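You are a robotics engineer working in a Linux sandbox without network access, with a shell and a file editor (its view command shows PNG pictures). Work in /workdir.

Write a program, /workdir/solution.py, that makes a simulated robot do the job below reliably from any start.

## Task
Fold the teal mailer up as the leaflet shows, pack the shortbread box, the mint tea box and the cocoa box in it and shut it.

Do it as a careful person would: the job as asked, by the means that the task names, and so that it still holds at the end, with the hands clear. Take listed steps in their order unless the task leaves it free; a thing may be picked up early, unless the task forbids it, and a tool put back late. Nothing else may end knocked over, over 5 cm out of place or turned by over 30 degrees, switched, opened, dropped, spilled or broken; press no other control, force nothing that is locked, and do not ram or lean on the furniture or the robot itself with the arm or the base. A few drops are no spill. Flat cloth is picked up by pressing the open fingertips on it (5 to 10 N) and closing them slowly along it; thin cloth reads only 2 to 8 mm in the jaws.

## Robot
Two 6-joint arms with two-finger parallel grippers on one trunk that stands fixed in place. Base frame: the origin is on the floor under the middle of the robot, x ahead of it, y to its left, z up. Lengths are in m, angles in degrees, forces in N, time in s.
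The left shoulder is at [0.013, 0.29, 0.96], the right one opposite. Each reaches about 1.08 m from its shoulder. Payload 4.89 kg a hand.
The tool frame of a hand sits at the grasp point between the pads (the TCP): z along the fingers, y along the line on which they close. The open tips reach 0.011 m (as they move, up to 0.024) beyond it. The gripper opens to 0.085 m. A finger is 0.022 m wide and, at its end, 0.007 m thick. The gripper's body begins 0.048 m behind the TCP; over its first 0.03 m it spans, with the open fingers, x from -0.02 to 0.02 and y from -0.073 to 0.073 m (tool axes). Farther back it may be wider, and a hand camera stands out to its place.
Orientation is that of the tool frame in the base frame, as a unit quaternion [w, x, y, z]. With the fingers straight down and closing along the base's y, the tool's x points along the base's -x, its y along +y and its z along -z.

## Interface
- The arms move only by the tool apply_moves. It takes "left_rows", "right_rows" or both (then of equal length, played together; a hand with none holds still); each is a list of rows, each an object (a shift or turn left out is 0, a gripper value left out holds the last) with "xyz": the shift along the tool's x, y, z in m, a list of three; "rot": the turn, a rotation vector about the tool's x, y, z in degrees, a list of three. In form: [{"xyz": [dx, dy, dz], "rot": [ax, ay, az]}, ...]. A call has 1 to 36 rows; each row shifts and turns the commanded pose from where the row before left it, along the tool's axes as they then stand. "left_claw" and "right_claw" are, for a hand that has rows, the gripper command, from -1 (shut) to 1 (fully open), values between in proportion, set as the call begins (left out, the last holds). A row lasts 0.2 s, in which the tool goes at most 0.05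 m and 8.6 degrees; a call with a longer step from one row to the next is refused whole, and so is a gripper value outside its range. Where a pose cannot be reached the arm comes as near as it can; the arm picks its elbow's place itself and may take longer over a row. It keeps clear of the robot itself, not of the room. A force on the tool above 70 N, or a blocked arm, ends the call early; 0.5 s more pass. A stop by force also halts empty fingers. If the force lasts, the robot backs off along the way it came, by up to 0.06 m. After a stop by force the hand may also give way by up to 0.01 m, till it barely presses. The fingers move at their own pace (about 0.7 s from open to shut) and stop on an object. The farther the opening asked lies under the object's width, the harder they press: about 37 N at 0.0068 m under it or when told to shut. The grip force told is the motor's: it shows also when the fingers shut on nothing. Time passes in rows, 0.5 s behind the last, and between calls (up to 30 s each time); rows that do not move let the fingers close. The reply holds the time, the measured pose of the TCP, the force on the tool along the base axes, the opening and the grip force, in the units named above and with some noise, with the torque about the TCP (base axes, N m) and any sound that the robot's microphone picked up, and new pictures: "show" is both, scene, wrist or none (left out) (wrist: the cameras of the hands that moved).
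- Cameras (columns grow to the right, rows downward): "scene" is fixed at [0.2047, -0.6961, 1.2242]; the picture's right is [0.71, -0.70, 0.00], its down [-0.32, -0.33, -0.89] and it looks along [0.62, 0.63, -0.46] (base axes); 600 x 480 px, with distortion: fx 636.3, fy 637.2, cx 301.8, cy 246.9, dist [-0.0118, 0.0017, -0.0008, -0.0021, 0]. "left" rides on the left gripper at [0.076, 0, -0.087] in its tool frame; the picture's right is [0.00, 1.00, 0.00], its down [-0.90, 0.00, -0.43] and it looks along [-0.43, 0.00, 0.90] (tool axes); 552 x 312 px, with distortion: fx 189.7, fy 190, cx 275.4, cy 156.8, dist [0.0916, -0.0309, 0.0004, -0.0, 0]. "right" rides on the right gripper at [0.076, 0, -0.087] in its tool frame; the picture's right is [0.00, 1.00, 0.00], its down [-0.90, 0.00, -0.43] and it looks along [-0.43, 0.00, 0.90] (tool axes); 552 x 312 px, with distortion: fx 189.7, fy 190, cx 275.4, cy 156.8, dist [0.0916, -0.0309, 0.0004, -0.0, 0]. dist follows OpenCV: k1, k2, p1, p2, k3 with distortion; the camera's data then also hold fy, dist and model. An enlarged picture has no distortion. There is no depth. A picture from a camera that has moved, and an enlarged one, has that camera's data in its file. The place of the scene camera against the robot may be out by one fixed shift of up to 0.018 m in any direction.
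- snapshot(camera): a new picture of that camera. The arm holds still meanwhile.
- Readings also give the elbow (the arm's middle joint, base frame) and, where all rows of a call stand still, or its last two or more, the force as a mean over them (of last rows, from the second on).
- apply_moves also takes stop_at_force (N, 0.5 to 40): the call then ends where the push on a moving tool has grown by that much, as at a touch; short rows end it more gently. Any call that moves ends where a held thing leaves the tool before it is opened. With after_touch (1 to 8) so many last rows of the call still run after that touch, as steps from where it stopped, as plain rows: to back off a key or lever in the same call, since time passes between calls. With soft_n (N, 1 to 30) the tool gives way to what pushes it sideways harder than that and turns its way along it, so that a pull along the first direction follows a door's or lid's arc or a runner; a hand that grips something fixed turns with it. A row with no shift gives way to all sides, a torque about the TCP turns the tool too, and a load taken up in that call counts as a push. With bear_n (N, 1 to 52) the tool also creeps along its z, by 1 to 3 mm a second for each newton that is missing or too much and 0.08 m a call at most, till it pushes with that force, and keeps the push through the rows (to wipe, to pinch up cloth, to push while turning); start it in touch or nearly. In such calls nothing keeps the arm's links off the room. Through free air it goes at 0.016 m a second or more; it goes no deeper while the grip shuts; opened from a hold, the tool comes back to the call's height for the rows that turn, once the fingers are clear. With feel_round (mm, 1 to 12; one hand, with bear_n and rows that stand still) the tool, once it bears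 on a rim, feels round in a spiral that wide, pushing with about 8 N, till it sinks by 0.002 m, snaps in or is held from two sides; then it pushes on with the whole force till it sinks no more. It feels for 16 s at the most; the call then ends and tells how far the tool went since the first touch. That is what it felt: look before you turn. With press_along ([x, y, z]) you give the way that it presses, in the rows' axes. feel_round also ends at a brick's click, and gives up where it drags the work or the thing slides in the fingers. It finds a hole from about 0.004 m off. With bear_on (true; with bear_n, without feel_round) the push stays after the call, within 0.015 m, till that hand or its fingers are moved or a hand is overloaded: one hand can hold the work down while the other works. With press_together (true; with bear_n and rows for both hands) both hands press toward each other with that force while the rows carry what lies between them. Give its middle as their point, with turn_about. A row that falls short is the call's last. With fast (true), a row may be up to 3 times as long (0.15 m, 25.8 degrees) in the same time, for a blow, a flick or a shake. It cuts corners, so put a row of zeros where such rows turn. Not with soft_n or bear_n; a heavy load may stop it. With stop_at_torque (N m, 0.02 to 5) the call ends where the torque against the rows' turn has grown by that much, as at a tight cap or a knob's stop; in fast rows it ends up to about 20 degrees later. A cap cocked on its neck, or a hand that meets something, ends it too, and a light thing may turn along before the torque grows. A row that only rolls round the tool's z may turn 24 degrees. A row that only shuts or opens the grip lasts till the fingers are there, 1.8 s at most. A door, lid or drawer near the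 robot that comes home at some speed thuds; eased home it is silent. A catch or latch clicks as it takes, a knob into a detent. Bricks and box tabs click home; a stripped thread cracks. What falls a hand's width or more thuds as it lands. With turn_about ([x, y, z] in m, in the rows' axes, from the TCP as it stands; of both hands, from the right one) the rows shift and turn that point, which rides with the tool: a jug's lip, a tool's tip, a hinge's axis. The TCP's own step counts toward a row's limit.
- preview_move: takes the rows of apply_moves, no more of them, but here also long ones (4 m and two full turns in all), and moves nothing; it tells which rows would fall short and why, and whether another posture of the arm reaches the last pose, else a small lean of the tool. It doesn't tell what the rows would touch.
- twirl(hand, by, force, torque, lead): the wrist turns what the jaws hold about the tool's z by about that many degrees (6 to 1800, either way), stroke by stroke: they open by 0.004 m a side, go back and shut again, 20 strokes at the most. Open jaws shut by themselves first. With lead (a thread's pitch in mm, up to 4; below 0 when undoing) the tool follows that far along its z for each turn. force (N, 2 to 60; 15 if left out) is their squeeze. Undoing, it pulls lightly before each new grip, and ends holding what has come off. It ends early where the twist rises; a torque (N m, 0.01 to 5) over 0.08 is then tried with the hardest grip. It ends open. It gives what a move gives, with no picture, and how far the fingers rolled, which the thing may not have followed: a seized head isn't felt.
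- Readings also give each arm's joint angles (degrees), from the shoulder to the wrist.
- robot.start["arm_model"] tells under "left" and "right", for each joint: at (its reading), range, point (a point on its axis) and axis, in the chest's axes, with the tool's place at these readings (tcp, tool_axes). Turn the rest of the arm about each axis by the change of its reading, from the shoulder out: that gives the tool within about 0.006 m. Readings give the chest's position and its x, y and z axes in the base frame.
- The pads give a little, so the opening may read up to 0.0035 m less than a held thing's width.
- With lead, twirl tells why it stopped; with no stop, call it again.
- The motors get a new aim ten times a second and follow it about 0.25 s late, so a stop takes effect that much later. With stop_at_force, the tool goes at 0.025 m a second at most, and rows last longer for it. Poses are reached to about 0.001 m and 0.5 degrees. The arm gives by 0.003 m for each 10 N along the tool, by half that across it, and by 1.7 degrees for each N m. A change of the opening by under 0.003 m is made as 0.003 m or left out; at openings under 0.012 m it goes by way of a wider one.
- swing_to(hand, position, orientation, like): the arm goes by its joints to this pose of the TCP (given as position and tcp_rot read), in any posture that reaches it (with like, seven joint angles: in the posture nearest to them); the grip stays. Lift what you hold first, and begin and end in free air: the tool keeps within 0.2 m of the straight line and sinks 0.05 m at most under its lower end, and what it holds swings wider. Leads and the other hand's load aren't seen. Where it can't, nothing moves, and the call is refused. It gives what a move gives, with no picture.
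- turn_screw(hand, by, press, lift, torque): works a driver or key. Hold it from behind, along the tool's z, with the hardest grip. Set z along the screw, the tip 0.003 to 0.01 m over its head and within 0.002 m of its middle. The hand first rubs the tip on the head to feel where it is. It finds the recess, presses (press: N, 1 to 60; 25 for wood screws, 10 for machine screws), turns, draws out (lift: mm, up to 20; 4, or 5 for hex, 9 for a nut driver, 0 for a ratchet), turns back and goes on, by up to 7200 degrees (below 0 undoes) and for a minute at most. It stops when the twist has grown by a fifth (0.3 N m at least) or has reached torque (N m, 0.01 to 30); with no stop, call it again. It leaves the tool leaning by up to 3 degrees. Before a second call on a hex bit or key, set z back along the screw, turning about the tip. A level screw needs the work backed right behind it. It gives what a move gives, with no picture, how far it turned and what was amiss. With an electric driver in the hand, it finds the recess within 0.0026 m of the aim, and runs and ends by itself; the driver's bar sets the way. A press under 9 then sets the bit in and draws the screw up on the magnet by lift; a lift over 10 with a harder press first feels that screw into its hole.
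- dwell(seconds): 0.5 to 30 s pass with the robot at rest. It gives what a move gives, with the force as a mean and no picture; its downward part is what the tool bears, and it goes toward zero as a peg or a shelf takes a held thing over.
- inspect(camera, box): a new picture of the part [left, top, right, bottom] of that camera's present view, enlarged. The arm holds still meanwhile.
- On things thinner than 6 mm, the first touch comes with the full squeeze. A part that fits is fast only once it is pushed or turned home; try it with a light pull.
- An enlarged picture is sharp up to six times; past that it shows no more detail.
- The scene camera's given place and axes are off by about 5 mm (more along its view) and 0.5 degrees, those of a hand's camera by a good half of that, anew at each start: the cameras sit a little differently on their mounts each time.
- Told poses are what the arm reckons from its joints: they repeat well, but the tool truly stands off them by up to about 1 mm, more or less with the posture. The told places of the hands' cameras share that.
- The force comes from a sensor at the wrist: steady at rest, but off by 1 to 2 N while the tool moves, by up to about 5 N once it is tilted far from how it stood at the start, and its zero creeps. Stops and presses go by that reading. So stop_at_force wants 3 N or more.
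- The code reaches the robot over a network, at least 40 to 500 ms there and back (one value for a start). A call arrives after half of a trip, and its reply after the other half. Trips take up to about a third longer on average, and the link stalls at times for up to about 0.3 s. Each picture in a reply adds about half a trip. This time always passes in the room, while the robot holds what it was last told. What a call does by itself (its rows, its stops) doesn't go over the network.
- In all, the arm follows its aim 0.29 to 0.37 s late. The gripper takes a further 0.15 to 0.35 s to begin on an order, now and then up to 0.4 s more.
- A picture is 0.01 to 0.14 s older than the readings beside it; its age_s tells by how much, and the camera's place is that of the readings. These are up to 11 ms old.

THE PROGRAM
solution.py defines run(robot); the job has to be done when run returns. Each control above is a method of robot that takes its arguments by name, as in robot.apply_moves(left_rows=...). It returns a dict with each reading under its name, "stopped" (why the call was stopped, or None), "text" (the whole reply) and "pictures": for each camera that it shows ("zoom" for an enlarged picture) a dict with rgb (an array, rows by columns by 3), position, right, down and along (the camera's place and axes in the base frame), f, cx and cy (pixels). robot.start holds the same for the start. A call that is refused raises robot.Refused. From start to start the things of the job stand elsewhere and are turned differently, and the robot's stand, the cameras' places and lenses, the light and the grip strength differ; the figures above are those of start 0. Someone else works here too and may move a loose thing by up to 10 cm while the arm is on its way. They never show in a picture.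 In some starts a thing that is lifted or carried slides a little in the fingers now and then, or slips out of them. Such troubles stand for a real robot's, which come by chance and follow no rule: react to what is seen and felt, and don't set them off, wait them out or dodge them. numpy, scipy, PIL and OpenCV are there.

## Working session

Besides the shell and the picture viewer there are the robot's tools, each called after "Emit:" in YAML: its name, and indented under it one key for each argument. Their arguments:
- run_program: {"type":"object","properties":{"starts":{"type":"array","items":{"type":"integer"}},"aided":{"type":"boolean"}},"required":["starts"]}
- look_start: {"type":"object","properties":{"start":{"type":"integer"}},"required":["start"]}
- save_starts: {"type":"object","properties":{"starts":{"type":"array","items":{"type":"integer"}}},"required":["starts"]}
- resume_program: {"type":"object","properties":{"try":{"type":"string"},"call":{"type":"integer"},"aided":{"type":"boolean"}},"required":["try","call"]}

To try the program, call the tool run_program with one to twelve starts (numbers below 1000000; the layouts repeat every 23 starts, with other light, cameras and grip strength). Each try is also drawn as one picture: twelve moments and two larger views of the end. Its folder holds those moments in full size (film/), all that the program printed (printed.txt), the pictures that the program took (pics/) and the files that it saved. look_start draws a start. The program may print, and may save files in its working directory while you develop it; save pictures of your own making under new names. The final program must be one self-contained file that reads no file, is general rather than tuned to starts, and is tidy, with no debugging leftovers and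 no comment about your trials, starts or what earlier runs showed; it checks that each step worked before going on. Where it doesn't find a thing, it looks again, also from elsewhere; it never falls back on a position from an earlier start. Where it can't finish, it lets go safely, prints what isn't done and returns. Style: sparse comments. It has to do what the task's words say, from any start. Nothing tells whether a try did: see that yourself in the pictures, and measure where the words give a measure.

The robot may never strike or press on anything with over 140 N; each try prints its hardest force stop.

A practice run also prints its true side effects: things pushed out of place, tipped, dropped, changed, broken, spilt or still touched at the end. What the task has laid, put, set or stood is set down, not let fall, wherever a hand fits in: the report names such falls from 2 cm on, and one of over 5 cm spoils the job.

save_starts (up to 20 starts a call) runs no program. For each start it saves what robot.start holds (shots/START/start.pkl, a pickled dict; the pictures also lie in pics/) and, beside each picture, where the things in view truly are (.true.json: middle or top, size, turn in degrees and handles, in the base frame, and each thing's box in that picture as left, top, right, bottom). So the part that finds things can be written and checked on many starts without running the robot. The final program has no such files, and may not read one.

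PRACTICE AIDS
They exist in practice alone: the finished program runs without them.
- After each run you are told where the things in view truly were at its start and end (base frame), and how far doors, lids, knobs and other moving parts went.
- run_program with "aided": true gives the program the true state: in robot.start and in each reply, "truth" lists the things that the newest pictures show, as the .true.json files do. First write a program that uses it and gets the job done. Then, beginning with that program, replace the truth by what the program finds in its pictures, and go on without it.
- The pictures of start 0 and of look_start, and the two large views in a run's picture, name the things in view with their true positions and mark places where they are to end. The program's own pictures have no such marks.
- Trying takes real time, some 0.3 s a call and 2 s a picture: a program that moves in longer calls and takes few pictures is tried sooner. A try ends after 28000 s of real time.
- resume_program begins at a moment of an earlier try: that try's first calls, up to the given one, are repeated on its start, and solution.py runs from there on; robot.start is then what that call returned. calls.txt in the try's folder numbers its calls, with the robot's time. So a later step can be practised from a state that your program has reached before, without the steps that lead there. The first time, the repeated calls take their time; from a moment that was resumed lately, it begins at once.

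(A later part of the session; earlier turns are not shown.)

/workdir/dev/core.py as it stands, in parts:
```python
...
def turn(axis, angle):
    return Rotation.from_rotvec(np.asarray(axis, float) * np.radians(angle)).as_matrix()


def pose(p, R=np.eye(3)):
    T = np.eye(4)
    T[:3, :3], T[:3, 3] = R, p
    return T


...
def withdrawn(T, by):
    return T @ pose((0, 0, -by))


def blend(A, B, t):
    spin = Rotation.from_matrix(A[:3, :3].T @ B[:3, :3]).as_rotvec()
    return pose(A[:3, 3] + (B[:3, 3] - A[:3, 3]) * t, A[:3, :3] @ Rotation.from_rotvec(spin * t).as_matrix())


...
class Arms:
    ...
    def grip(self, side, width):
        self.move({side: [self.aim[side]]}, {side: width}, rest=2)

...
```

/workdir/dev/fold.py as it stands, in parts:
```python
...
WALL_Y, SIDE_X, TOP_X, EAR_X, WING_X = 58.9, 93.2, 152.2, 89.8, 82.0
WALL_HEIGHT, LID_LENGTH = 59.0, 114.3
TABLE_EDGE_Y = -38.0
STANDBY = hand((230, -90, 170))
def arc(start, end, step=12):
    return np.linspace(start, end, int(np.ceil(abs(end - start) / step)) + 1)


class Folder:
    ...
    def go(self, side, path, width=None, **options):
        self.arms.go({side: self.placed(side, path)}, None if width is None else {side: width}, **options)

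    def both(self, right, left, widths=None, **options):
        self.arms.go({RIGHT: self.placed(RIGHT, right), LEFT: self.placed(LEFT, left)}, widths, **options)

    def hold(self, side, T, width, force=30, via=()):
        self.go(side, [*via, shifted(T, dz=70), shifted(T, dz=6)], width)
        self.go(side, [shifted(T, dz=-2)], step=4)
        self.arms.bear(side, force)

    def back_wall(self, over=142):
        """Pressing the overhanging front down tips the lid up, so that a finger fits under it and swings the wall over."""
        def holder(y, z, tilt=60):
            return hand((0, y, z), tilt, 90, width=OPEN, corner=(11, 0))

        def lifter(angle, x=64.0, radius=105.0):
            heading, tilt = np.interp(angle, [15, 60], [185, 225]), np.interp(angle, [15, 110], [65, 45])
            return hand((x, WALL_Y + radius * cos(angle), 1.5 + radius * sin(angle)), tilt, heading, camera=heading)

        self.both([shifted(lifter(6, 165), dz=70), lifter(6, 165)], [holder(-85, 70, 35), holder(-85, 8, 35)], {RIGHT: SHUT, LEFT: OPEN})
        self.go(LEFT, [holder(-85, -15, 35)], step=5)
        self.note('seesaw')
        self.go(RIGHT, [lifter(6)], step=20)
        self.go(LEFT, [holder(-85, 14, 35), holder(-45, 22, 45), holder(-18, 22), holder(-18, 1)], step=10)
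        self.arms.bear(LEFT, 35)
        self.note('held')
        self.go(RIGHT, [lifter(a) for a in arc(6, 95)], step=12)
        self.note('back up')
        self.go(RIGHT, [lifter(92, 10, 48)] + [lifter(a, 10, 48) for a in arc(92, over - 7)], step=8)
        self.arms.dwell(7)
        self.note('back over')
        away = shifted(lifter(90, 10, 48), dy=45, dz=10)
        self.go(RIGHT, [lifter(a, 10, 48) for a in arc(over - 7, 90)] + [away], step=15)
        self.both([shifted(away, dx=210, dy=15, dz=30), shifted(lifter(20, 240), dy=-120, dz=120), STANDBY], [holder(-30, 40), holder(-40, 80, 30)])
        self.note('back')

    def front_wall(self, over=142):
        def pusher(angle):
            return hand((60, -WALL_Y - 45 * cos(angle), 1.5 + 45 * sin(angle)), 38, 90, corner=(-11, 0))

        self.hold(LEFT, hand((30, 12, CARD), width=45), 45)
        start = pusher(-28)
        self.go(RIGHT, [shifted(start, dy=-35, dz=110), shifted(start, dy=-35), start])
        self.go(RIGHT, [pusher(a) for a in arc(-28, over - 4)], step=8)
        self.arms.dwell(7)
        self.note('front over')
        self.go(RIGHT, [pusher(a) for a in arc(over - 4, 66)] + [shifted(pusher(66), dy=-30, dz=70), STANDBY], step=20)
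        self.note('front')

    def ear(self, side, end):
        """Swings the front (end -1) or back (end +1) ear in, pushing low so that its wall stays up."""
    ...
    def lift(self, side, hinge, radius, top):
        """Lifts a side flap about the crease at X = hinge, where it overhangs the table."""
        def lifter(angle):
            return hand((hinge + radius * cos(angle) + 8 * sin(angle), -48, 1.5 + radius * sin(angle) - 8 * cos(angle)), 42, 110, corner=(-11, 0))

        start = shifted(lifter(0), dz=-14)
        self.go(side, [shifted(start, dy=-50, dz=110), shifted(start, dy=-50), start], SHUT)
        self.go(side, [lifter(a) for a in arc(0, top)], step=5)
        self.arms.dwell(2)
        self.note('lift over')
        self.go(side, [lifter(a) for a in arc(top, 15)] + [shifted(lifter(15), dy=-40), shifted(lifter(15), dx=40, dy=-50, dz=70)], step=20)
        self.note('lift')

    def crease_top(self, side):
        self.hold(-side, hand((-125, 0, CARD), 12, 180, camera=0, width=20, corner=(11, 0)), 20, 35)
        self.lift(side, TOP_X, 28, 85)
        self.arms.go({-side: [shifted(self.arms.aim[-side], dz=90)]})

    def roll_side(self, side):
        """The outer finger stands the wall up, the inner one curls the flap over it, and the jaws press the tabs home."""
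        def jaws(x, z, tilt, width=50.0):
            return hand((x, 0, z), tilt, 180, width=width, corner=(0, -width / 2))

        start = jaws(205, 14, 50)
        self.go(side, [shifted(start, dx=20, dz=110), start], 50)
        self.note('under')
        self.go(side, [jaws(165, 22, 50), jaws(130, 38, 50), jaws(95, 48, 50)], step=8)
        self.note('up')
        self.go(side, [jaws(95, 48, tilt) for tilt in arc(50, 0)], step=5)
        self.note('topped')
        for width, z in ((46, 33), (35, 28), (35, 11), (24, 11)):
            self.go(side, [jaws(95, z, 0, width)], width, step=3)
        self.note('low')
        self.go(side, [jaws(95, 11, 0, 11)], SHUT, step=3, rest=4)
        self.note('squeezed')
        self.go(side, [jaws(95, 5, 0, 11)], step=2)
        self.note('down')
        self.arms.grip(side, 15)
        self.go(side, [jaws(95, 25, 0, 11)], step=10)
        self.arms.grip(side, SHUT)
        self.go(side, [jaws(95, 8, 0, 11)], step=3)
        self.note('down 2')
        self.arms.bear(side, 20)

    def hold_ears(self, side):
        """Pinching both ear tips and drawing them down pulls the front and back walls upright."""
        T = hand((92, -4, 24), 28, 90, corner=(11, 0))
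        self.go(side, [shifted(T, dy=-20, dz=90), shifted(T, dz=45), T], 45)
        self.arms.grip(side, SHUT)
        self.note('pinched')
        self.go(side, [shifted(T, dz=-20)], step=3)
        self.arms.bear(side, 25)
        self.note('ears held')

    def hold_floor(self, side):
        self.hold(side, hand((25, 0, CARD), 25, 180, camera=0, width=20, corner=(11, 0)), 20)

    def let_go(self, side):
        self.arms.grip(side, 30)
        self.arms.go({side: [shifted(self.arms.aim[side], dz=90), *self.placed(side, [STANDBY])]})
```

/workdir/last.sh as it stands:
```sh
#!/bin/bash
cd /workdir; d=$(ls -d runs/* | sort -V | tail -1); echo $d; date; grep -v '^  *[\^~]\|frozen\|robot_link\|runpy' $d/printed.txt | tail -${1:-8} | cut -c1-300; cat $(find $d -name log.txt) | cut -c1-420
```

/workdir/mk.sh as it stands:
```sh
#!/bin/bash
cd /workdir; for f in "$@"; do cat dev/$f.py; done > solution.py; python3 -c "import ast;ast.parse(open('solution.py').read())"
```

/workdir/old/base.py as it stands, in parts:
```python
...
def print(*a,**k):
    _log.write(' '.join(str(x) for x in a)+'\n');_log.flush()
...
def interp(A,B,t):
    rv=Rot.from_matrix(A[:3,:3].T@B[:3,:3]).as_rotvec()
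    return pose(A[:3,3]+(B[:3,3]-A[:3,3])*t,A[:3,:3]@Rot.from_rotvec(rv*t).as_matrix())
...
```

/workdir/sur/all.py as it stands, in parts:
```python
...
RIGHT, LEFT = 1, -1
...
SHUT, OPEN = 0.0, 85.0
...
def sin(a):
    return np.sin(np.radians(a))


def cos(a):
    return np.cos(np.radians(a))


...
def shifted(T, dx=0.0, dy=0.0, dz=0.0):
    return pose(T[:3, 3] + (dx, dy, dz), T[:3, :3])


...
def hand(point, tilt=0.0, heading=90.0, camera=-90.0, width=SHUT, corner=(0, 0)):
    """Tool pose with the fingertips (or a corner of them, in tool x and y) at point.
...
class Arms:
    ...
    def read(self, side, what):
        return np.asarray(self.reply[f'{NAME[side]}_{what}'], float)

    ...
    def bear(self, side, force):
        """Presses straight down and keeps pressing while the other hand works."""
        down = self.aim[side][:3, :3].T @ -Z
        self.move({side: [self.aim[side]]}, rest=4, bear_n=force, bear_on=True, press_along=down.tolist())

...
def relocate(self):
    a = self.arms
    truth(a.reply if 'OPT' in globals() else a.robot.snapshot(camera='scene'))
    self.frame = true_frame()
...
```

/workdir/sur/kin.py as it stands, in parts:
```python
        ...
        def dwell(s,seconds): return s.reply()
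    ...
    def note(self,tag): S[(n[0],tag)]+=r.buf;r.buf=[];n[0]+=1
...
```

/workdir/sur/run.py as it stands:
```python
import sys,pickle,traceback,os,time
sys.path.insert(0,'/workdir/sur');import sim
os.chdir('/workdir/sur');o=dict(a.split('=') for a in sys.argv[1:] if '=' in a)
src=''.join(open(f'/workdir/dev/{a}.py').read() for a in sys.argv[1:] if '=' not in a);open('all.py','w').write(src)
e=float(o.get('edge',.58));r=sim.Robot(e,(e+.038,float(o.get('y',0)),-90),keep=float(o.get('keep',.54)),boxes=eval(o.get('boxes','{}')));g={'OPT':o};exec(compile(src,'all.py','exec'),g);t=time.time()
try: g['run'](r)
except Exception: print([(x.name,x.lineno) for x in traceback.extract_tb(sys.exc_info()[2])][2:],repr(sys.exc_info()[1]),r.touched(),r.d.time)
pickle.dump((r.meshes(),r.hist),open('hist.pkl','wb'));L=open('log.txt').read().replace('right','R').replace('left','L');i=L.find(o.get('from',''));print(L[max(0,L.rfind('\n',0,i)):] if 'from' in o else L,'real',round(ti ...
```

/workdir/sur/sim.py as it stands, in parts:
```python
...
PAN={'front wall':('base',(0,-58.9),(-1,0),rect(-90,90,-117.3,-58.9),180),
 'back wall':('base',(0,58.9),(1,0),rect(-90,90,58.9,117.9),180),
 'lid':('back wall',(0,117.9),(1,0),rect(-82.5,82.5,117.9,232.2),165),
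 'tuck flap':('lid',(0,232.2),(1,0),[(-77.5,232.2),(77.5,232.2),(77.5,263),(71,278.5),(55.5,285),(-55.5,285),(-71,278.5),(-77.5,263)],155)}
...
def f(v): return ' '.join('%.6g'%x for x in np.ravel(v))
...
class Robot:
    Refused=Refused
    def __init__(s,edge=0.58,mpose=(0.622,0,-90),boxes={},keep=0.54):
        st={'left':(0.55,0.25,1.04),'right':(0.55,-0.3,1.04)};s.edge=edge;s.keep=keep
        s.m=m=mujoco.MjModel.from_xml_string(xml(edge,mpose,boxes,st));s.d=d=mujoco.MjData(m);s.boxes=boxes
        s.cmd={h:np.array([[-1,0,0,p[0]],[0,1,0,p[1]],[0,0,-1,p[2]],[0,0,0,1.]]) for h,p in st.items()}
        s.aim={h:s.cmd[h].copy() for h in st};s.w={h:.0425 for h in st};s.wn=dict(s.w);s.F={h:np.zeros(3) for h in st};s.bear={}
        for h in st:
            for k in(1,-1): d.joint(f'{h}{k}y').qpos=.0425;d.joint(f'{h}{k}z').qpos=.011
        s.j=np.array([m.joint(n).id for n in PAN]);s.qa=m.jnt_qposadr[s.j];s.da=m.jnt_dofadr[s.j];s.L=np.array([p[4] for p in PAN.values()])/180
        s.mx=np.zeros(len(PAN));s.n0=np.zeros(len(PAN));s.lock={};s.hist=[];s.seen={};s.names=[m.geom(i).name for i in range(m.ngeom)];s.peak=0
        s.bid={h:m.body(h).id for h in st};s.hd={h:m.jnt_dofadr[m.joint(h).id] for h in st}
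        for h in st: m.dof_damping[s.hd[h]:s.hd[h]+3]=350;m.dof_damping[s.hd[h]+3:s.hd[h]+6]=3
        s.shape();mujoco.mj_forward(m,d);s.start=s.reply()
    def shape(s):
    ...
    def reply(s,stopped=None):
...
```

```bash
cd /workdir; python3 - <<'E'
s=open('dev/fold.py').read()
a=s.index("    def back_wall"); b=s.index('    def front_wall')
new='''    def back_wall(self, over=142):
        """Pressing the overhanging front down tips the lid up, so that a finger fits under it and swings the wall over."""
        def holder(y, z, tilt=60):
            return hand((0, y, z), tilt, 90, width=OPEN, corner=(11, 0))

        def lifter(angle, x=52.0, radius=190.0):
            heading, tilt = np.interp(angle, [20, 80], [178, 225]), np.interp(angle, [15, 110], [60, 45])
            return hand((x, WALL_Y + radius * cos(angle), 1.5 + radius * sin(angle)), tilt, heading, camera=heading - np.interp(angle, [40, 80], [-90, 0]))

        self.both([shifted(lifter(4, 130), dz=70), lifter(4, 130)], [holder(-85, 70, 35), holder(-85, 8, 35)], {RIGHT: SHUT, LEFT: OPEN})
        self.go(LEFT, [holder(-85, -11, 35)], step=5)
        self.note('seesaw')
        self.go(RIGHT, [lifter(4)], step=20)
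        self.go(LEFT, [holder(-85, 14, 35), holder(-45, 22, 45), holder(-18, 22), holder(-18, 1)], step=10)
        self.arms.bear(LEFT, 35)
        self.note('held')
        self.go(RIGHT, [lifter(a) for a in arc(4, 30)], step=15)
        self.note('back 30')
        self.go(RIGHT, [lifter(a) for a in arc(30, 92)], step=15)
        self.note('back up')
        self.go(RIGHT, [lifter(90, 10, 48)] + [lifter(a, 10, 48) for a in arc(90, over - 7)], step=10)
        self.arms.dwell(7)
        self.note('back over')
        away = shifted(lifter(90, 10, 48), dy=45, dz=10)
        self.go(RIGHT, [lifter(a, 10, 48) for a in arc(over - 7, 90)] + [away], step=15)
        self.both([shifted(away, dx=210, dy=15, dz=30), shifted(lifter(20, 240, 105), dy=-120, dz=120), STANDBY], [holder(-30, 40), holder(-40, 80, 30)])
        self.note('back')

    def lean_lid(self, side, by=38):
        def pusher(angle):
            return hand((50, WALL_Y - 2 + 95 * sin(angle), 60.5 + 95 * cos(angle)), 38, 90, corner=(-11, 0))

        self.go(side, [shifted(pusher(-25), dy=-40, dz=30), pusher(-25)], SHUT)
        self.go(side, [pusher(a) for a in arc(-25, by)], step=12)
        self.arms.dwell(2)
        self.note('lid back')
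        self.go(side, [pusher(-10), shifted(pusher(-25), dx=100, dy=-60, dz=10)])
        self.note('lid')

'''
s=s[:a]+new+s[b:]
a=s.index("        self.go(side, [jaws(95, 5, 0, 11)], step=2)"); b=s.index('    def hold_ears')
s=s[:a]+'''        self.go(side, [jaws(95, 12, 8, 12), jaws(95, -1, 8, 12)], step=2)
        self.note('down')
        self.go(side, [jaws(95, 2, 0, 11)], step=2)
        self.arms.bear(side, 20)
        self.note('held')

    def seat(self, side):
        self.hold(side, hand((89.7, -8, 62)), SHUT, 35)
        self.note('seated')

'''+s[b:]
open('dev/fold.py','w').write(s)
E
cat > dev/t1.py <<'E'
def run(robot):
    a = Arms(robot); f = Folder(a, None); f.relocate()
    f.both([STANDBY], [STANDBY])
    f.back_wall(); f.relocate(); f.front_wall(); f.let_go(LEFT)
    for side in (RIGHT, LEFT):
        f.relocate(); f.hold_floor(-side); f.ear(side, -1); f.ear(side, 1); f.go(side, [STANDBY]); f.let_go(-side)
    for side in (LEFT, RIGHT):
        f.relocate(); f.crease_top(side); f.both([STANDBY], [STANDBY])
    f.relocate(); f.hold_ears(RIGHT); f.lean_lid(LEFT); f.lift(LEFT, SIDE_X, 45, 70); f.roll_side(LEFT); f.let_go(RIGHT)
    f.lift(RIGHT, SIDE_X, 45, 70); f.roll_side(RIGHT); f.let_go(LEFT); f.seat(LEFT); f.let_go(RIGHT); f.seat(RIGHT); f.let_go(LEFT); f.let_go(RIGHT)
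    f.note('end')
E
python3 sur/run.py core fold dbg t1 | cut -c1-290 | awk 'NR<9 || /lid/'; python3 sur/kin.py core fold dbg t1
```

```text
[('roll_side', 322), ('go', 211), ('go', 176)] Failed('force over 70 N') [right:pad1~right front ear 12] [right:pad-1~right front ear 17] [right:pad1~right back ear 15] [right:pad-1~right back ear 20] [right:pad-1~right outer wall 9] [left:pad-1~left inner wall 47] [left:pad1~left outer wa
   5.1 seesaw      off [-0. -2.] 0.0 tilt 16.1 | | L [-0. -0.  1.] 85 R [0. 0. 0.] 0 [L:pad1~front wall 1] [L:pad-1~front wall 1] peak 3
  12.0 held        off [-1. -2.] 1.0 tilt 0.0 | bw=14 l=9 | L [-0.  6. 35.] 85 R [ 0. -0. -1.] 0 [L:pad1~front wall 1] [L:pad-1~front wall 1] [R:link1~tuck flap 1] [R:fol1~tuck flap 3] peak 36
  13.9 back 30     off [-1. -2.] 1.0 tilt 0.0 | bw=27 l=14 | L [-0.  5. 35.] 85 R [ 0.  0. -1.] 0 [R:fol1~tuck flap 3] [R:back1~tuck flap 12] peak 38
  18.2 back up     off [-1. -2.] 1.0 tilt 0.0 | bw=84 l=14 tf=2 | L [-0.  4. 35.] 85 R [0. 1. 0.] 0 [R:back1~tuck flap 2] [R:pad1~tuck flap 2] [R:pad-1~tuck flap 2] peak 35
  29.7 back over   off [-1. -3.] 0.8 tilt 0.0 | bw=133 lbe=-15 l=2 rbe=-15 | L [-0. -1. 35.] 85 R [ 0. 14. 14.] 0 [R:pad-1~tuck flap 2] [R:pad-1~lid 4] [R:pad-1~back wall 23] peak 36
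  36.9 back        off [-1. -3.] 0.8 tilt 0.0 | bw=76 lbe=-7 l=2 rbe=-7 | L [0. 0. 0.] 85 R [0. 0. 0.] 0 [R:pad-1~back wall 20] [R:link-1~R lid wing 0] [R:cam~tuck flap 0] peak 35
  57.6 front over  off [0. 1.] 0.3 tilt 0.0 | bw=75 fw=133 lbe=-5 lfe=-12 rbe=-5 rfe=-12 | L [-0.  3. 30.] 45 R [  0. -11.  11.] 0 [R:pad1~front wall 8] [R:pad-1~front wall 8] peak 30
 193.1 lid back    off [ 2. -0.] -0.1 tilt 0.0 | bw=88 fw=89 lbe=82 lfe=82 liw=2 lwt=39 l=-34 rbe=90 rfe=90 riw=4 rwt=40 | L [-0. -1.  1.] 0 R [-0.  2. 25.] 3 [R:pad1~R front ear 12] [R:pad-1~R front ear 8] [R:pad1~R back ear 10] [R:pad-1~R back ear 11] [R:pad-1~R outer wall 6] [L:pad1~lid
 194.6 lid         off [ 2. -0.] -0.1 tilt 0.0 | bw=88 fw=89 lbe=82 lfe=82 liw=2 lwt=39 l=-13 rbe=90 rfe=90 riw=4 rwt=40 | L [0. 0. 0.] 0 R [-1.  2. 25.] 3 [R:pad1~R front ear 7] [R:pad-1~R front ear 5] [L:pad1~lid 0] [L:pad-1~lid 1] [R:pad1~R back ear 8] [R:pad-1~R back ear 7] [R:pad-1~R 
(6, 'front over') q3-6 ['75..142', '119..216', '90..112', '2..34'] arms -5 stand 19 table 99 BAD
(7, 'front') q3-6 ['77..139', '121..203', '90..110', '2..28'] arms -5 stand 79 table 99 BAD
(19, 'lift') q3-6 ['62..161', '126..245', '71..80', '-57..8'] arms 72 stand 18 table 101 BAD
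(20, 'pinched') q3-6 ['59..161', '118..231', '71..100', '-57..19'] arms 147 stand 90 table 113 BAD
```

```bash
cd /workdir; python3 - <<'E'
s=open('dev/fold.py').read()
s=s.replace("def lifter(angle, x=52.0, radius=190.0):","def lifter(angle, x=62.0, radius=190.0):")
s=s.replace("camera=heading - np.interp(angle, [40, 80], [-90, 0]))","camera=heading + np.interp(angle, [40, 80], [90, 0]))")
s=s.replace("1.5 + 45 * sin(angle)), 38, 90, corner=(-11, 0))","1.5 + 45 * sin(angle)), 38, 98, corner=(-11, 0))")
s=s.replace("[shifted(start, dy=-50, dz=110), shifted(start, dy=-50), start], SHUT)","[shifted(start, dy=-30, dz=110), shifted(start, dy=-30), start], SHUT)")
s=s.replace("[shifted(lifter(15), dy=-40), shifted(lifter(15), dx=40, dy=-50, dz=70)]","[shifted(lifter(15), dy=-28), shifted(lifter(15), dx=20, dy=-28, dz=100)]")
s=s.replace("42, 110, corner=(-11, 0))","40, 110, corner=(-11, 0))")
open('dev/fold.py','w').write(s)
E
python3 sur/run.py core fold dbg t1 | cut -c1-290 | awk 'NR<9 || /lift/'; python3 sur/kin.py core fold dbg t1 ys="(-100,-40,20)"; ./mk.sh core fold dbg t1
```

```text
[('roll_side', 324), ('go', 211), ('go', 176)] Failed('force over 70 N') [right:pad1~right front ear 62] [right:pad-1~right front ear 39] [right:pad1~right back ear 43] [right:pad-1~right back ear 25] [right:pad-1~right outer wall 16] [left:pad1~left outer wall 65] [left:pad-1~left inner w
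   5.1 seesaw      off [-0. -2.] 0.0 tilt 16.1 | | L [-0. -0.  1.] 85 R [0. 0. 0.] 0 [L:pad1~front wall 1] [L:pad-1~front wall 1] peak 3
  12.0 held        off [-0. -0.] 0.1 tilt 0.0 | bw=8 l=5 | L [-0.  6. 35.] 85 R [ 0. -0. -1.] 0 [L:pad1~front wall 1] [L:pad-1~front wall 1] [R:back1~tuck flap 2] peak 36
  13.9 back 30     off [-0. -0.] 0.1 tilt 0.0 | bw=26 l=15 | L [-0.  5. 35.] 85 R [ 0.  0. -1.] 0 [R:back1~tuck flap 3] peak 35
  18.2 back up     off [-0. -0.] 0.1 tilt 0.0 | bw=84 l=15 | L [-0.  4. 35.] 85 R [0. 1. 0.] 0 [R:back1~tuck flap 2] [R:pad1~tuck flap 2] [R:pad-1~tuck flap 2] peak 35
  29.9 back over   off [-0. -2.] -0.1 tilt 0.0 | bw=134 lbe=-16 l=2 rbe=-16 | L [-0. -2. 35.] 85 R [ 0. 14. 15.] 0 [R:pad-1~tuck flap 2] [R:pad-1~lid 5] [R:pad-1~back wall 24] peak 36
  37.1 back        off [-0. -2.] -0.1 tilt 0.0 | bw=77 lbe=-7 l=2 rbe=-7 | L [0. 0. 0.] 85 R [0. 0. 0.] 0 [R:pad-1~back wall 21] [R:pad-1~lid 1] [R:cam~tuck flap 0] peak 35
  57.8 front over  off [0. 1.] 0.3 tilt 0.0 | bw=75 fw=133 lbe=-5 lfe=-13 rbe=-5 rfe=-13 | L [-0.  3. 30.] 45 R [  0. -11.  11.] 0 [R:pad1~front wall 9] [R:pad-1~front wall 18] peak 30
 148.6 lift over   off [0. 1.] 0.3 tilt 0.1 | bw=73 fw=73 lbe=83 lfe=83 liw=11 lwt=75 rbe=82 rfe=83 | L [-5.  1.  1.] 0 R [ 4.  3. 16.] 20 [R:pad1~L outer wall 16] [R:pad-1~L outer wall 23] [L:pad-1~L inner wall 7] peak 53
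 152.1 lift        off [0. 0.] -0.1 tilt 0.0 | bw=70 fw=74 lbe=83 lfe=83 liw=6 lwt=41 rbe=82 rfe=83 | L [0. 0. 0.] 0 R [-5. -0. 47.] 20 [R:pad1~L outer wall 23] [R:pad-1~L outer wall 34] [L:pad-1~L inner wall 5] peak 89
 171.2 lift over   off [-0.  0.] -0.1 tilt 0.1 | bw=71 fw=73 lbe=82 lfe=83 liw=4 lwt=40 rbe=82 rfe=82 riw=13 rwt=75 | L [ 1. -0. 35.] 20 R [ 3. -1. -1.] 0 [R:pad1~L outer wall 11] [R:pad-1~L outer wall 8] [L:pad-1~R outer wall 18] [L:pad1~R outer wall 18] [R:pad1~R inner wall 7] peak 38
 174.7 lift        off [-0.  1.] -0.1 tilt 0.1 | bw=69 fw=74 lbe=82 lfe=83 liw=3 lwt=40 rbe=82 rfe=82 riw=6 rwt=41 | L [ 6.  0. 42.] 20 R [0. 0. 0.] 0 [L:pad1~R outer wall 35] [L:pad-1~R outer wall 22] [R:pad1~R inner wall 4] peak 76
 201.6 lift over   off [2. 0.] -0.5 tilt 0.2 | bw=88 fw=88 lbe=88 lfe=88 low=75 lwt=37 l=-13 rbe=90 rfe=90 riw=3 rwt=40 | L [-1. -1. -0.] 0 R [-1.  1. 25.] 3 [R:pad1~R front ear 15] [R:pad-1~R front ear 18] [R:pad1~R back ear 20] [R:pad-1~R back ear 19] [R:pad-1~R outer wall 15] [L:pad-1~L
 204.9 lift        off [2. 0.] -0.3 tilt 0.0 | bw=88 fw=88 lbe=85 lfe=85 low=41 lwt=37 l=-13 rbe=90 rfe=90 riw=2 rwt=40 | L [0. 0. 0.] 0 R [-1.  1. 25.] 3 [R:pad1~R front ear 11] [R:pad-1~R front ear 9] [R:pad1~R back ear 10] [R:pad-1~R back ear 10] [R:pad-1~R outer wall 7] [L:back-1~L out
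(6, 'front over') q3-6 ['66..152', '115..235', '88..110', '-6..38'] arms 4 stand 13 table 99 BAD
(7, 'front') q3-6 ['68..148', '120..215', '88..108', '-6..33'] arms 4 stand 75 table 99 BAD
(18, 'lift over') q3-6 ['47..158', '114..245', '70..92', '-67..23'] arms 53 stand 31 table 101 BAD
(19, 'lift') q3-6 ['50..159', '121..240', '67..87', '-61..17'] arms 54 stand 33 table 101 BAD
(20, 'pinched') q3-6 ['46..159', '112..210', '67..103', '-61..25'] arms 99 stand 124 table 113 BAD
```

Emit:
resume_program:
  try: "016_start19"
  call: 26
  aided: true

```text
start 19: the program ran to its end; ended at 463 s after 181 calls; force stops 0; side effects: none; picture: runs/024_start19/film.png
truly, at the start (base frame, m): teal mailer middle [0.722, -0.105, 0.741], turned -92.0 degrees; shortbread box middle [0.722, -0.377, 0.755], turned -18.0 degrees; teal mailer inside top [0.726, -0.106, 0.743], turned -92.0 degrees; mint tea box middle [0.832, 0.192, 0.758], turned 29.0 degrees; cocoa box middle [0.965, -0.348, 0.757], turned -90.0 degrees; teal mailer right inner wall middle [0.714, -0.293, 0.741], turned to 0.0 degrees (shut 90.0, open 0.0); teal mailer right wall top middle [0.716, -0.261, 0.741], turned to 0.0 degrees (shut 90.0, open 0.0); teal mailer right front ear middle [0.63, -0.218, 0.741], turned to -0.0 degrees (shut 90.0, open 0.0); teal mailer right outer wall middle [0.717, -0.228, 0.741], turned to -0.0 degrees (shut 90.0, open 0.0); teal mailer left front ear middle [0.64, 0.014, 0.741], turned to -0.0 degrees (shut 90.0, open 0.0); teal mailer left inner wall middle [0.73, 0.083, 0.741], turned to 0.0 degrees (shut 90.0, open 0.0); teal mailer left wall top middle [0.729, 0.05, 0.741], turned to 0.0 degrees (shut 90.0, open 0.0); teal mailer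 right back ear middle [0.804, -0.225, 0.741], turned to 0.0 degrees (shut 90.0, open 0.0); teal mailer left outer wall middle [0.727, 0.018, 0.741], turned to -0.0 degrees (shut 90.0, open 0.0); teal mailer front wall middle [0.634, -0.102, 0.741], turned to 0.0 degrees (shut 90.0, open 0.0); teal mailer right lid wing middle [0.894, -0.216, 0.741], turned to 0.0 degrees (shut 90.0, open 0.0)
truly, at the end (base frame, m): teal mailer middle [0.608, -0.059, 0.741], turned -92.0 degrees; shortbread box middle [0.722, -0.377, 0.755], turned -18.0 degrees; teal mailer inside top [0.612, -0.059, 0.743], turned -92.0 degrees; mint tea box middle [0.832, 0.192, 0.758], turned 29.0 degrees; cocoa box middle [0.965, -0.348, 0.757], turned -90.0 degrees; teal mailer left wall top middle [0.611, 0.031, 0.8], turned to 93.9 degrees (shut 90.0, open 0.0); teal mailer right wall top middle [0.605, -0.149, 0.8], turned to 92.8 degrees (shut 90.0, open 0.0); teal mailer left front ear middle [0.578, 0.032, 0.77], turned to 89.5 degrees (shut 90.0, open 0.0); teal mailer right front ear middle [0.572, -0.148, 0.77], turned to 89.5 degrees (shut 90.0, open 0.0); teal mailer left outer wall middle [0.612, 0.035, 0.771], turned to 89.5 degrees (shut 90.0, open 0.0); teal mailer left lid wing middle [0.69, 0.042, 0.856], turned to 0.0 degrees (shut 90.0, open 0.0); teal mailer right outer wall middle [0.605, -0.152, 0.771], turned to 89.5 degrees (shut 90.0, open 0.0); teal mailer left inner wall middle [0.611, 0.028, 0.771], turned to 85.4 degrees (shut 90.0, open 0.0); teal mailer right lid wing middle [0.683, -0.165, 0.856], turned to 0.0 degrees (shut 90.0, open 0.0); teal mailer right inner wall middle [0.605, -0.145, 0.771], turned to 86.5 degrees (shut 90.0, open 0.0); teal mailer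 left back ear middle [0.644, 0.03, 0.77], turned to 89.5 degrees (shut 90.0, open 0.0)
truly, parts that move: teal mailer right inner wall turns from 90 (shut) to 0 (open) degrees: 0 at the start, 0 to 108.3 on the way, 86.5 at the end; teal mailer right wall top turns from 90 (shut) to 0 (open) degrees: 0 at the start, 0 to 99.7 on the way, 92.8 at the end; teal mailer right front ear turns from 90 (shut) to 0 (open) degrees: -0 at the start, -2.1 to 145.7 on the way, 89.5 at the end; teal mailer right outer wall turns from 90 (shut) to 0 (open) degrees: -0 at the start, -0 to 90.4 on the way, 89.5 at the end; teal mailer left front ear turns from 90 (shut) to 0 (open) degrees: -0 at the start, -2.1 to 147.4 on the way, 89.5 at the end; teal mailer left inner wall turns from 90 (shut) to 0 (open) degrees: 0 at the start, 0 to 109.5 on the way, 85.4 at the end; teal mailer left wall top turns from 90 (shut) to 0 (open) degrees: 0 at the start, 0 to 94 on the way, 93.9 at the end; teal mailer right back ear turns from 90 (shut) to 0 (open) degrees: 0 at the start, -0.8 to 147.7 on the way, 90 at the end
```

```bash
cd /workdir; ./last.sh | cut -c1-230
```

```text
runs/024_start19
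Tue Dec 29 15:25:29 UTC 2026
  51.5 seesaw      off [ 0. -3.] -1.0 tilt 15 | | L [1. 0. 2.] 85 R [ 0. -1. -2.] 0 
  59.5 held        off [ 0. -3.] -1.0 tilt 0 | bw=8 l=6 | L [-3.  1. 36.] 86 R [ 1. -0. -2.] 0 
  62.7 back 30     off [ 0. -3.] -1.0 tilt 0 | bw=29 l=12 | L [-3.  1. 35.] 86 R [-1.  1. -4.] 0 
  69.1 back up     off [ 0. -3.] -1.0 tilt 0 | bw=86 l=10 tf=2 | L [-3.  1. 36.] 86 R [-1.  3. -1.] 0 
  82.8 back over   off [ 0. -3.] -1.0 tilt 0 | bw=135 tf?2 | L [-2.  1. 36.] 86 R [-1.  6.  0.] 0 
  91.9 back        off [ 0. -6.] -1.0 tilt 0 | bw=76 tf?2 | L [0. 2. 0.] 85 R [-0. -0. -1.] 0 
 117.3 front over  off [-0.  2.] 1.0 tilt 0 | bw=76 fw=135 lfe=-2 rfe=-2 tf?2 | L [-2. -3. 30.] 47 R [-0. -5.  3.] 0 
 123.1 front       off [-0.  2.] 1.0 tilt 0 | bw=76 fw=80 rfe?-2 tf?2 | L [-2. -3. 30.] 47 R [-1.  0. -0.] 0 
 148.7 ear over    off [ 0. -0.] 0.0 tilt 0 | bw=76 fw=77 rfe=146 tf?2 | L [-3. -3. 28.] 20 R [ 1.  1. -0.] 0 
 153.1 ear         off [ 0. -0.] 0.0 tilt 0 | bw=76 fw=76 rfe=83 tf?2 | L [-4. -3. 28.] 20 R [ 1. -1. -1.] 0 
 162.6 ear over    off [ 0. -0.] 0.0 tilt 0 | bw=74 fw=76 rbe=147 rfe=83 tf?2 | L [-3. -3. 29.] 20 R [ 1. -3. -0.] 0 
 166.9 ear         off [ 0. -0.] 0.0 tilt 0 | bw=73 fw=76 rbe=84 rfe=83 tf?2 | L [-3. -3. 29.] 20 R [ 0. -1. -1.] 0 
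 197.1 ear over    off [1. 0.] 0.0 tilt 0 | bw=73 fw=77 lfe=147 rbe=84 rfe=83 tf?2 | L [-2.  1. -0.] 0 R [-1. -5. 31.] 21 
 201.4 ear         off [1. 0.] 0.0 tilt 0 | bw=73 fw=76 lfe=85 rbe=84 rfe=83 tf?2 | L [-0.  1. -1.] 0 R [-0. -5. 31.] 21 
 212.5 ear over    off [1. 0.] 0.0 tilt 0 | bw=72 fw=76 lbe=142 lfe=85 rbe=84 rfe=83 tf?2 | L [-2.  0.  1.] 0 R [ 1. -4. 29.] 21 
 216.8 ear         off [1. 0.] 0.0 tilt 0 | bw=72 fw=76 lbe=82 lfe=85 rbe=84 rfe=83 tf?2 | L [-0.  0.  0.] 0 R [ 1. -3. 28.] 21 
 246.6 lift over   off [0. 0.] 0.0 tilt 0 | bw=72 fw=76 lbe=82 lfe=85 liw=10 lwt=77 rbe=84 rfe=83 tf?2 | L [-3.  1. -1.] 0 R [ 4. -8. 35.] 21 
 251.3 lift        off [0. 0.] 0.0 tilt 0 | bw=72 fw=76 lbe=82 lfe=85 lwt=42 rbe=84 rfe=83 tf?2 | L [0. 1. 0.] 0 R [ 5. -7. 35.] 21 
 278.8 lift over   off [-0.  1.] 0.0 tilt 0 | bw=72 fw=76 lbe=82 lfe=85 lwt?42 rbe=84 rfe=83 riw=10 rwt=74 tf?2 | L [-4. -4. 34.] 22 R [ 4. -3. -0.] 0 
 284.3 lift        off [-0.  1.] 0.0 tilt 0 | bw=72 fw=76 lbe=82 lfe=85 lwt?42 rbe=84 rfe=83 rwt=40 tf?2 | L [-4. -4. 35.] 22 R [ 2. -2. -1.] 0 
 297.1 pinched     off [-1. -1.] 0.0 tilt 0 | bw=72 fw=76 lbe=82 lfe=85 lwt?42 rbe=86 rfe=86 rwt=40 tf?2 | L [0. 2. 0.] 20 R [ 1. -1.  0.] 3 
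 302.2 ears held   off [-1.  1.] 0.0 tilt 1 | bw=92 fw=92 lbe=82 lfe=85 lwt?42 rbe=88 rfe=88 rwt=40 tf?2 | L [-0.  1.  0.] 20 R [-1. -5. 22.] 3 
 312.2 lid back    off [-1.  2.] -1.0 tilt 0 | bw=92 fw=92 lbe?82 lfe?85 lwt?42 l=-39 rbe=88 rfe=88 rwt=40 | L [-0. -1.  3.] 0 R [-1. -4. 25.] 3 
 315.7 lid         off [-0.  2.] -1.0 tilt 1 | bw=92 fw=92 lbe?82 lfe=85 lwt?42 l=-19 rbe=88 rfe=88 rwt=40 | L [1. 1. 1.] 0 R [-0. -3. 24.] 3 
 325.7 lift over   off [-0.  4.] -1.0 tilt 2 | bw=90 fw=92 lbe?82 lfe=89 low=66 lwt=42 l?-19 rbe=89 rfe=88 row=2 rwt=40 | L [-1.  1. -1.] 0 R [ 1. -3. 25.] 3 
 330.2 lift        off [-0.  3.] -1.0 tilt 1 | bw=90 fw=92 lbe?82 lfe=88 low?66 lwt=42 l?-19 rbe=89 rfe=88 rwt=40 | L [-0.  0.  2.] 0 R [ 0. -2. 24.] 3 
 333.8 under       off [-0.  3.] -1.0 tilt 1 | bw=90 fw=92 lbe?82 lfe=88 low=34 lwt=42 l?-19 rbe=89 rfe=88 rwt=40 | L [-1.  1.  0.] 50 R [-0. -3. 23.] 3 
 338.7 up          off [-0.  3.] -1.0 tilt 0 | bw?90 fw?92 lbe=89 lfe=90 liw=3 low=88 lwt=54 l?-19 rbe=88 rfe=88 rwt=40 | L [-3.  1. -0.] 50 R [ 0. -2. 23.] 3 
 342.7 topped      off [-0.  3.] -1.0 tilt 0 | bw?90 fw=92 lbe=90 lfe=90 liw=38 low=90 lwt=72 l?-19 rbe=88 rfe=88 rwt=40 | L [-2.  2.  3.] 51 R [-1. -1. 24.] 3 
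 354.7 low         off [-0.  2.] 0.0 tilt 0 | bw?90 fw=91 lbe=90 lfe=90 liw=68 low=89 lwt=94 l?-19 rbe=88 rfe=88 rwt=40 | L [5. 2. 0.] 26 R [ 0. -3. 26.] 3 
 357.7 squeezed    off [-0.  2.] 0.0 tilt 0 | bw?90 fw=91 lbe=90 lfe=90 liw=109 low=90 lwt=71 l?-19 rbe=88 rfe=88 rwt=40 | L [-0.  1.  2.] 9 R [ 0. -2. 26.] 3 
 361.1 down        off [-0.  2.] 0.0 tilt 0 | bw?90 fw=91 lbe=90 lfe=90 liw=109 low=90 lwt=71 l?-19 rbe=88 rfe=88 rwt=40 | L [ 4. -3. 22.] 13 R [-1. -2. 24.] 3 
 365.8 held        off [-0.  2.] 0.0 tilt 0 | bw?90 fw=91 lbe=90 lfe=90 liw=100 low=90 lwt=81 l?-19 rbe=89 rfe=88 rwt=40 | L [-2. -3. 20.] 9 R [-0. -2. 24.] 3 
 386.6 lift over   off [1. 6.] 0.0 tilt 1 | bw=90 fw=90 lbe=90 lfe=90 liw=100 low=90 lwt=81 l?-19 rbe?89 rfe=88 row=67 rwt=40 | L [-3.  1. 17.] 9 R [ 3. -3. -3.] 0 
 391.2 lift        off [1. 5.] 0.0 tilt 0 | bw=90 fw=90 lbe=90 lfe=90 liw=100 low=90 lwt=81 l?-19 rbe?89 rfe=85 row?67 rwt=40 | L [-2.  2. 22.] 9 R [ 1. -2. -1.] 0 
 394.8 under       off [1. 5.] 0.0 tilt 0 | bw=90 fw=90 lbe=90 lfe=90 liw=100 low=90 lwt=81 l?-19 rbe?89 rfe=85 row=35 rwt=40 | L [-0.  2. 18.] 9 R [-0. -0. -1.] 50 
 399.7 up          off [1. 5.] 0.0 tilt 0 | bw?90 fw?90 lbe=90 lfe=90 liw=99 low=90 lwt=81 l?-19 rbe=90 rfe=90 riw=3 row=89 rwt=51 | L [-1.  2. 20.] 9 R [ 2. -0. -0.] 50 
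 403.6 topped      off [1. 5.] 0.0 tilt 0 | bw?90 fw=90 lbe=90 lfe=90 liw=99 low=90 lwt=81 l?-19 rbe=90 rfe=90 riw=9 row=90 rwt=97 | L [-1.  2. 21.] 9 R [0. 2. 1.] 50 
 413.8 low         off [1. 5.] 0.0 tilt 0 | bw?90 fw=90 lbe=90 lfe=90 liw=99 low=90 lwt=81 l?-19 rbe=90 rfe=90 riw=67 row=89 rwt=94 | L [-2.  1. 20.] 9 R [-1.  1.  0.] 26 
 417.0 squeezed    off [1. 5.] 0.0 tilt 0 | bw?90 fw=90 lbe=90 lfe=90 liw=99 low=90 lwt=81 l?-19 rbe=90 rfe=90 riw=108 row=90 rwt=72 | L [-1.  2. 21.] 9 R [ 2. -1.  4.] 9 
 420.5 down        off [1. 5.] 0.0 tilt 0 | bw?90 fw=90 lbe=90 lfe=90 liw=99 low=90 lwt=81 l?-19 rbe=90 rfe=90 riw=106 row=90 rwt=74 | L [-1.  3. 21.] 9 R [-1. -6. 28.] 14 
 425.1 held        off [1. 5.] 0.0 tilt 0 | bw?90 fw=90 lbe=90 lfe=90 liw=99 low=90 lwt=81 l?-19 rbe=90 rfe=90 riw=100 row=90 rwt=81 | L [-1.  3. 19.] 9 R [ 4. -3. 22.] 9 
 438.0 seated      off [1. 5.] 0.0 tilt 0 | bw?90 fw?90 lbe=90 lfe=90 liw=87 low=90 lwt=94 l?-19 rbe=90 rfe=90 riw=100 row=90 rwt=81 | L [-3. -7. 34.] 0 R [ 3. -2. 21.] 9 
 450.7 seated      off [1. 6.] 0.0 tilt 0 | bw?90 fw?90 lbe=90 lfe=90 liw=86 low=90 lwt=94 l?-19 rbe=90 rfe=90 riw=86 row=90 rwt=94 | L [-2. -5. 33.] 0 R [-1. -6. 34.] 0 
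 462.6 end         off [-2.  6.] 0.0 tilt 0 | bw?90 fw?90 lbe=90 lfe=90 liw=85 low=90 lwt=94 l?-19 rbe?90 rfe=90 riw=86 row=90 rwt=93 | L [-1.  1.  0.] 30 R [-1.  1. -1.] 30 
```

```bash
cd /workdir; python3 - <<'E'
s=open('sur/sim.py').read()
s=s.replace("boxes={},keep=0.54):","boxes={},keep=0.54,state=None):")
s=s.replace("        s.shape();mujoco.mj_forward(m,d);s.start=s.reply()","""        for i,n in enumerate(PAN):
            for k,(q,mx,n0) in (state or {}).items():
                if n.endswith(k): d.qpos[s.qa[i]]=np.radians(q);s.mx[i]=mx;s.n0[i]=n0
        s.shape();mujoco.mj_forward(m,d);s.start=s.reply()""")
open('sur/sim.py','w').write(s)
s=open('sur/run.py').read()
s=s.replace("r=sim.Robot(e,(e+.038,","""ST={'front wall':(89,135,73),'back wall':(89,135,73),'ear':(89.5,146,76),'outer wall':(90,90,48),'wall top':(90,98,50),'inner wall':(90,110,60),'lid':(-19,39,-14)}
if 'wing' in o: ST.update({'wing':(float(o['wing']),160,float(o['wing'])-7),'flap':(float(o.get('flap',56)),100,float(o.get('flap',56))-7)})
r=sim.Robot(e,(e+(.075 if 'folded' in o else .038),""").replace("boxes=eval(o.get('boxes','{}')))","boxes=eval(o.get('boxes','{}')),state=ST if 'folded' in o else None)")
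open('sur/run.py','w').write(s)
E
cat > dev/shut.py <<'E'

    # ------------------------------------------------------------ lid

    def wing(self, side, lean, gap=10.0):
        """The front finger swings the wing round from behind; the jaws then press it against the lid."""
        lid = pose((0, WALL_Y, LID_Z), turn(-X, lean))

        def jaws(x, y, width=48.0):
            return lid @ hand((x, y, 50), 68, 180, camera=180, width=width, corner=(0, FRONT * width / 2))

        def pusher(angle):
            return jaws(WING_X + 40 * cos(angle) + 3 * sin(angle), 9 * cos(angle) - 40 * sin(angle))

        start = shifted(pusher(0), dy=20, dz=-6)
        self.go(side, [shifted(start, dx=60, dy=-60, dz=80), shifted(start, dx=50, dz=10), start], 48)
        self.go(side, [pusher(a) for a in arc(0, 90)], step=8)
        self.note('wing 90')
        self.go(side, [jaws(66, -37), jaws(50, -30)], step=8)
        self.note('wing in')
        self.go(side, [jaws(48, 1.5 - gap, gap)], gap, step=4)
        self.arms.dwell(5)
        self.note('wing over')
        self.go(side, [jaws(50, -30)], 48, step=5)
        self.go(side, [jaws(75, -37), jaws(130, -37), shifted(jaws(150, -37), dy=-60, dz=60), STANDBY], step=20)
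        self.note('wing')

    def tuck_flap(self, side, lean, by=100):
        def pinch(angle, away=0.0, width=3.0):
            hinge = pose((25, WALL_Y, LID_Z), turn(-X, lean)) @ pose((0, 0, LID_LENGTH), turn(X, angle))
            return hinge @ hand((0, 0, 10 + away), camera=0, width=width)

        self.go(side, [pinch(0, 75, 50), pinch(0, 0, 50)], 50, step=25)
        self.go(side, [pinch(0)], SHUT, rest=4)
        self.note('flap pinched')
        self.go(side, [pinch(a) for a in arc(0, by)], step=5)
        self.arms.dwell(1)
        self.note('flap over')
        self.go(side, [pinch(a) for a in arc(by, 55)], step=5)
        self.arms.grip(side, 40)
        self.go(side, [pinch(55, 70), STANDBY])
        self.note('flap')

    def hold_rim(self, side, force=25):
        self.hold(side, hand((95.5, -15, 62), 20, 180, camera=0, width=20), 20, force)

    def shut(self, side, lean):
        """Swings the lid down until the wings are in, then wedges lid and flap between the fingertips to steer the flap in."""
        def on_lid(opening, along=100.0):
            return np.array([10, WALL_Y - along * cos(opening) + 1.5 * sin(opening), LID_Z + along * sin(opening) + 1.5 * cos(opening)])

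        def pusher(opening):
            return hand(on_lid(opening, 98), camera=0, width=48, corner=(0, -FRONT * 31))

        def wedge(opening, flap, width=48.0):
            half = (180 - flap) / 2
            tilt = 90 - opening - half
            depth = (width / 2 - 1.5 / cos(half)) / np.tan(np.radians(half))
            corner = np.array([10, WALL_Y - LID_LENGTH * cos(opening), LID_Z + LID_LENGTH * sin(opening)])
            return hand(corner + depth * np.array([0, sin(tilt), -cos(tilt)]), tilt, 90, camera=0, width=width)

        start = shifted(pusher(90 + lean), dy=18)
        self.go(side, [shifted(start, dx=100, dy=-100, dz=90), shifted(start, dz=90), start], 48)
        self.go(side, [pusher(a) for a in arc(90 + lean, 60)], step=10)
        self.note('lid 60')
        self.go(side, [pusher(a) for a in arc(60, 28)], step=10)
        self.note('lid 28')
        self.go(side, [pusher(a) for a in arc(28, 56)] + [shifted(pusher(56), dy=10, dz=25), withdrawn(wedge(52, 56), 25)], step=15)
        self.note('lid off')
        self.go(side, [wedge(52, 56), wedge(45, 70), wedge(40, 85), wedge(36, 100), wedge(32, 107)], step=6)
        self.note('wedged')
        self.go(side, [wedge(26, 107), wedge(20, 104)], step=4)
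        self.note('entered')
        back = hand(on_lid(20, 76), 10, 90, camera=0, width=48, corner=(0, FRONT * 24))
        flat = hand(on_lid(0, 76), -10, 90, camera=0, width=48, corner=(0, FRONT * 24))
        self.go(side, [back, blend(back, flat, 0.5), flat], step=5)
        self.note('down')
        self.go(side, [shifted(flat, dz=40)])
        self.note('released')
        self.hold(side, hand((10, -35, LID_Z + 1.5), width=45), 45, 15)
        self.note('pressed')

E
python3 - <<'E'
s=open('/workdir/dev/fold.py').read()
s=s.replace("WALL_HEIGHT, LID_LENGTH = 59.0, 114.3","LID_Z, LID_LENGTH = 60.5, 114.3\nFRONT = -1").replace("hand((89.7, -8, 62))","hand((89.7, -20, 62))")
open('/workdir/dev/fold.py','w').write(s)
E
cat > dev/t2.py <<'E'
def run(robot):
    a = Arms(robot); f = Folder(a, None); f.relocate()
    f.both([STANDBY], [STANDBY])
    for side in (RIGHT, LEFT):
        f.seat(-side); f.wing(side, 19); f.let_go(-side)
    f.hold_rim(LEFT); f.tuck_flap(RIGHT, 19); f.shut(RIGHT, 19); f.let_go(RIGHT); f.let_go(LEFT)
    f.note('end')
E
python3 - <<'E'
import numpy as np
exec(open('/workdir/dev/core.py').read())
print(hand((0,0,0),68,180,camera=180).round(2), hand((0,0,0),camera=0).round(2))
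E
```

```text
[[-0.37  0.   -0.93 22.25]
 [ 0.    1.    0.   -0.  ]
 [ 0.93  0.   -0.37  8.99]
 [ 0.    0.    0.    1.  ]] [[ 1.  0.  0.  0.]
 [ 0. -1.  0.  0.]
 [ 0.  0. -1. 24.]
 [ 0.  0.  0.  1.]]
```

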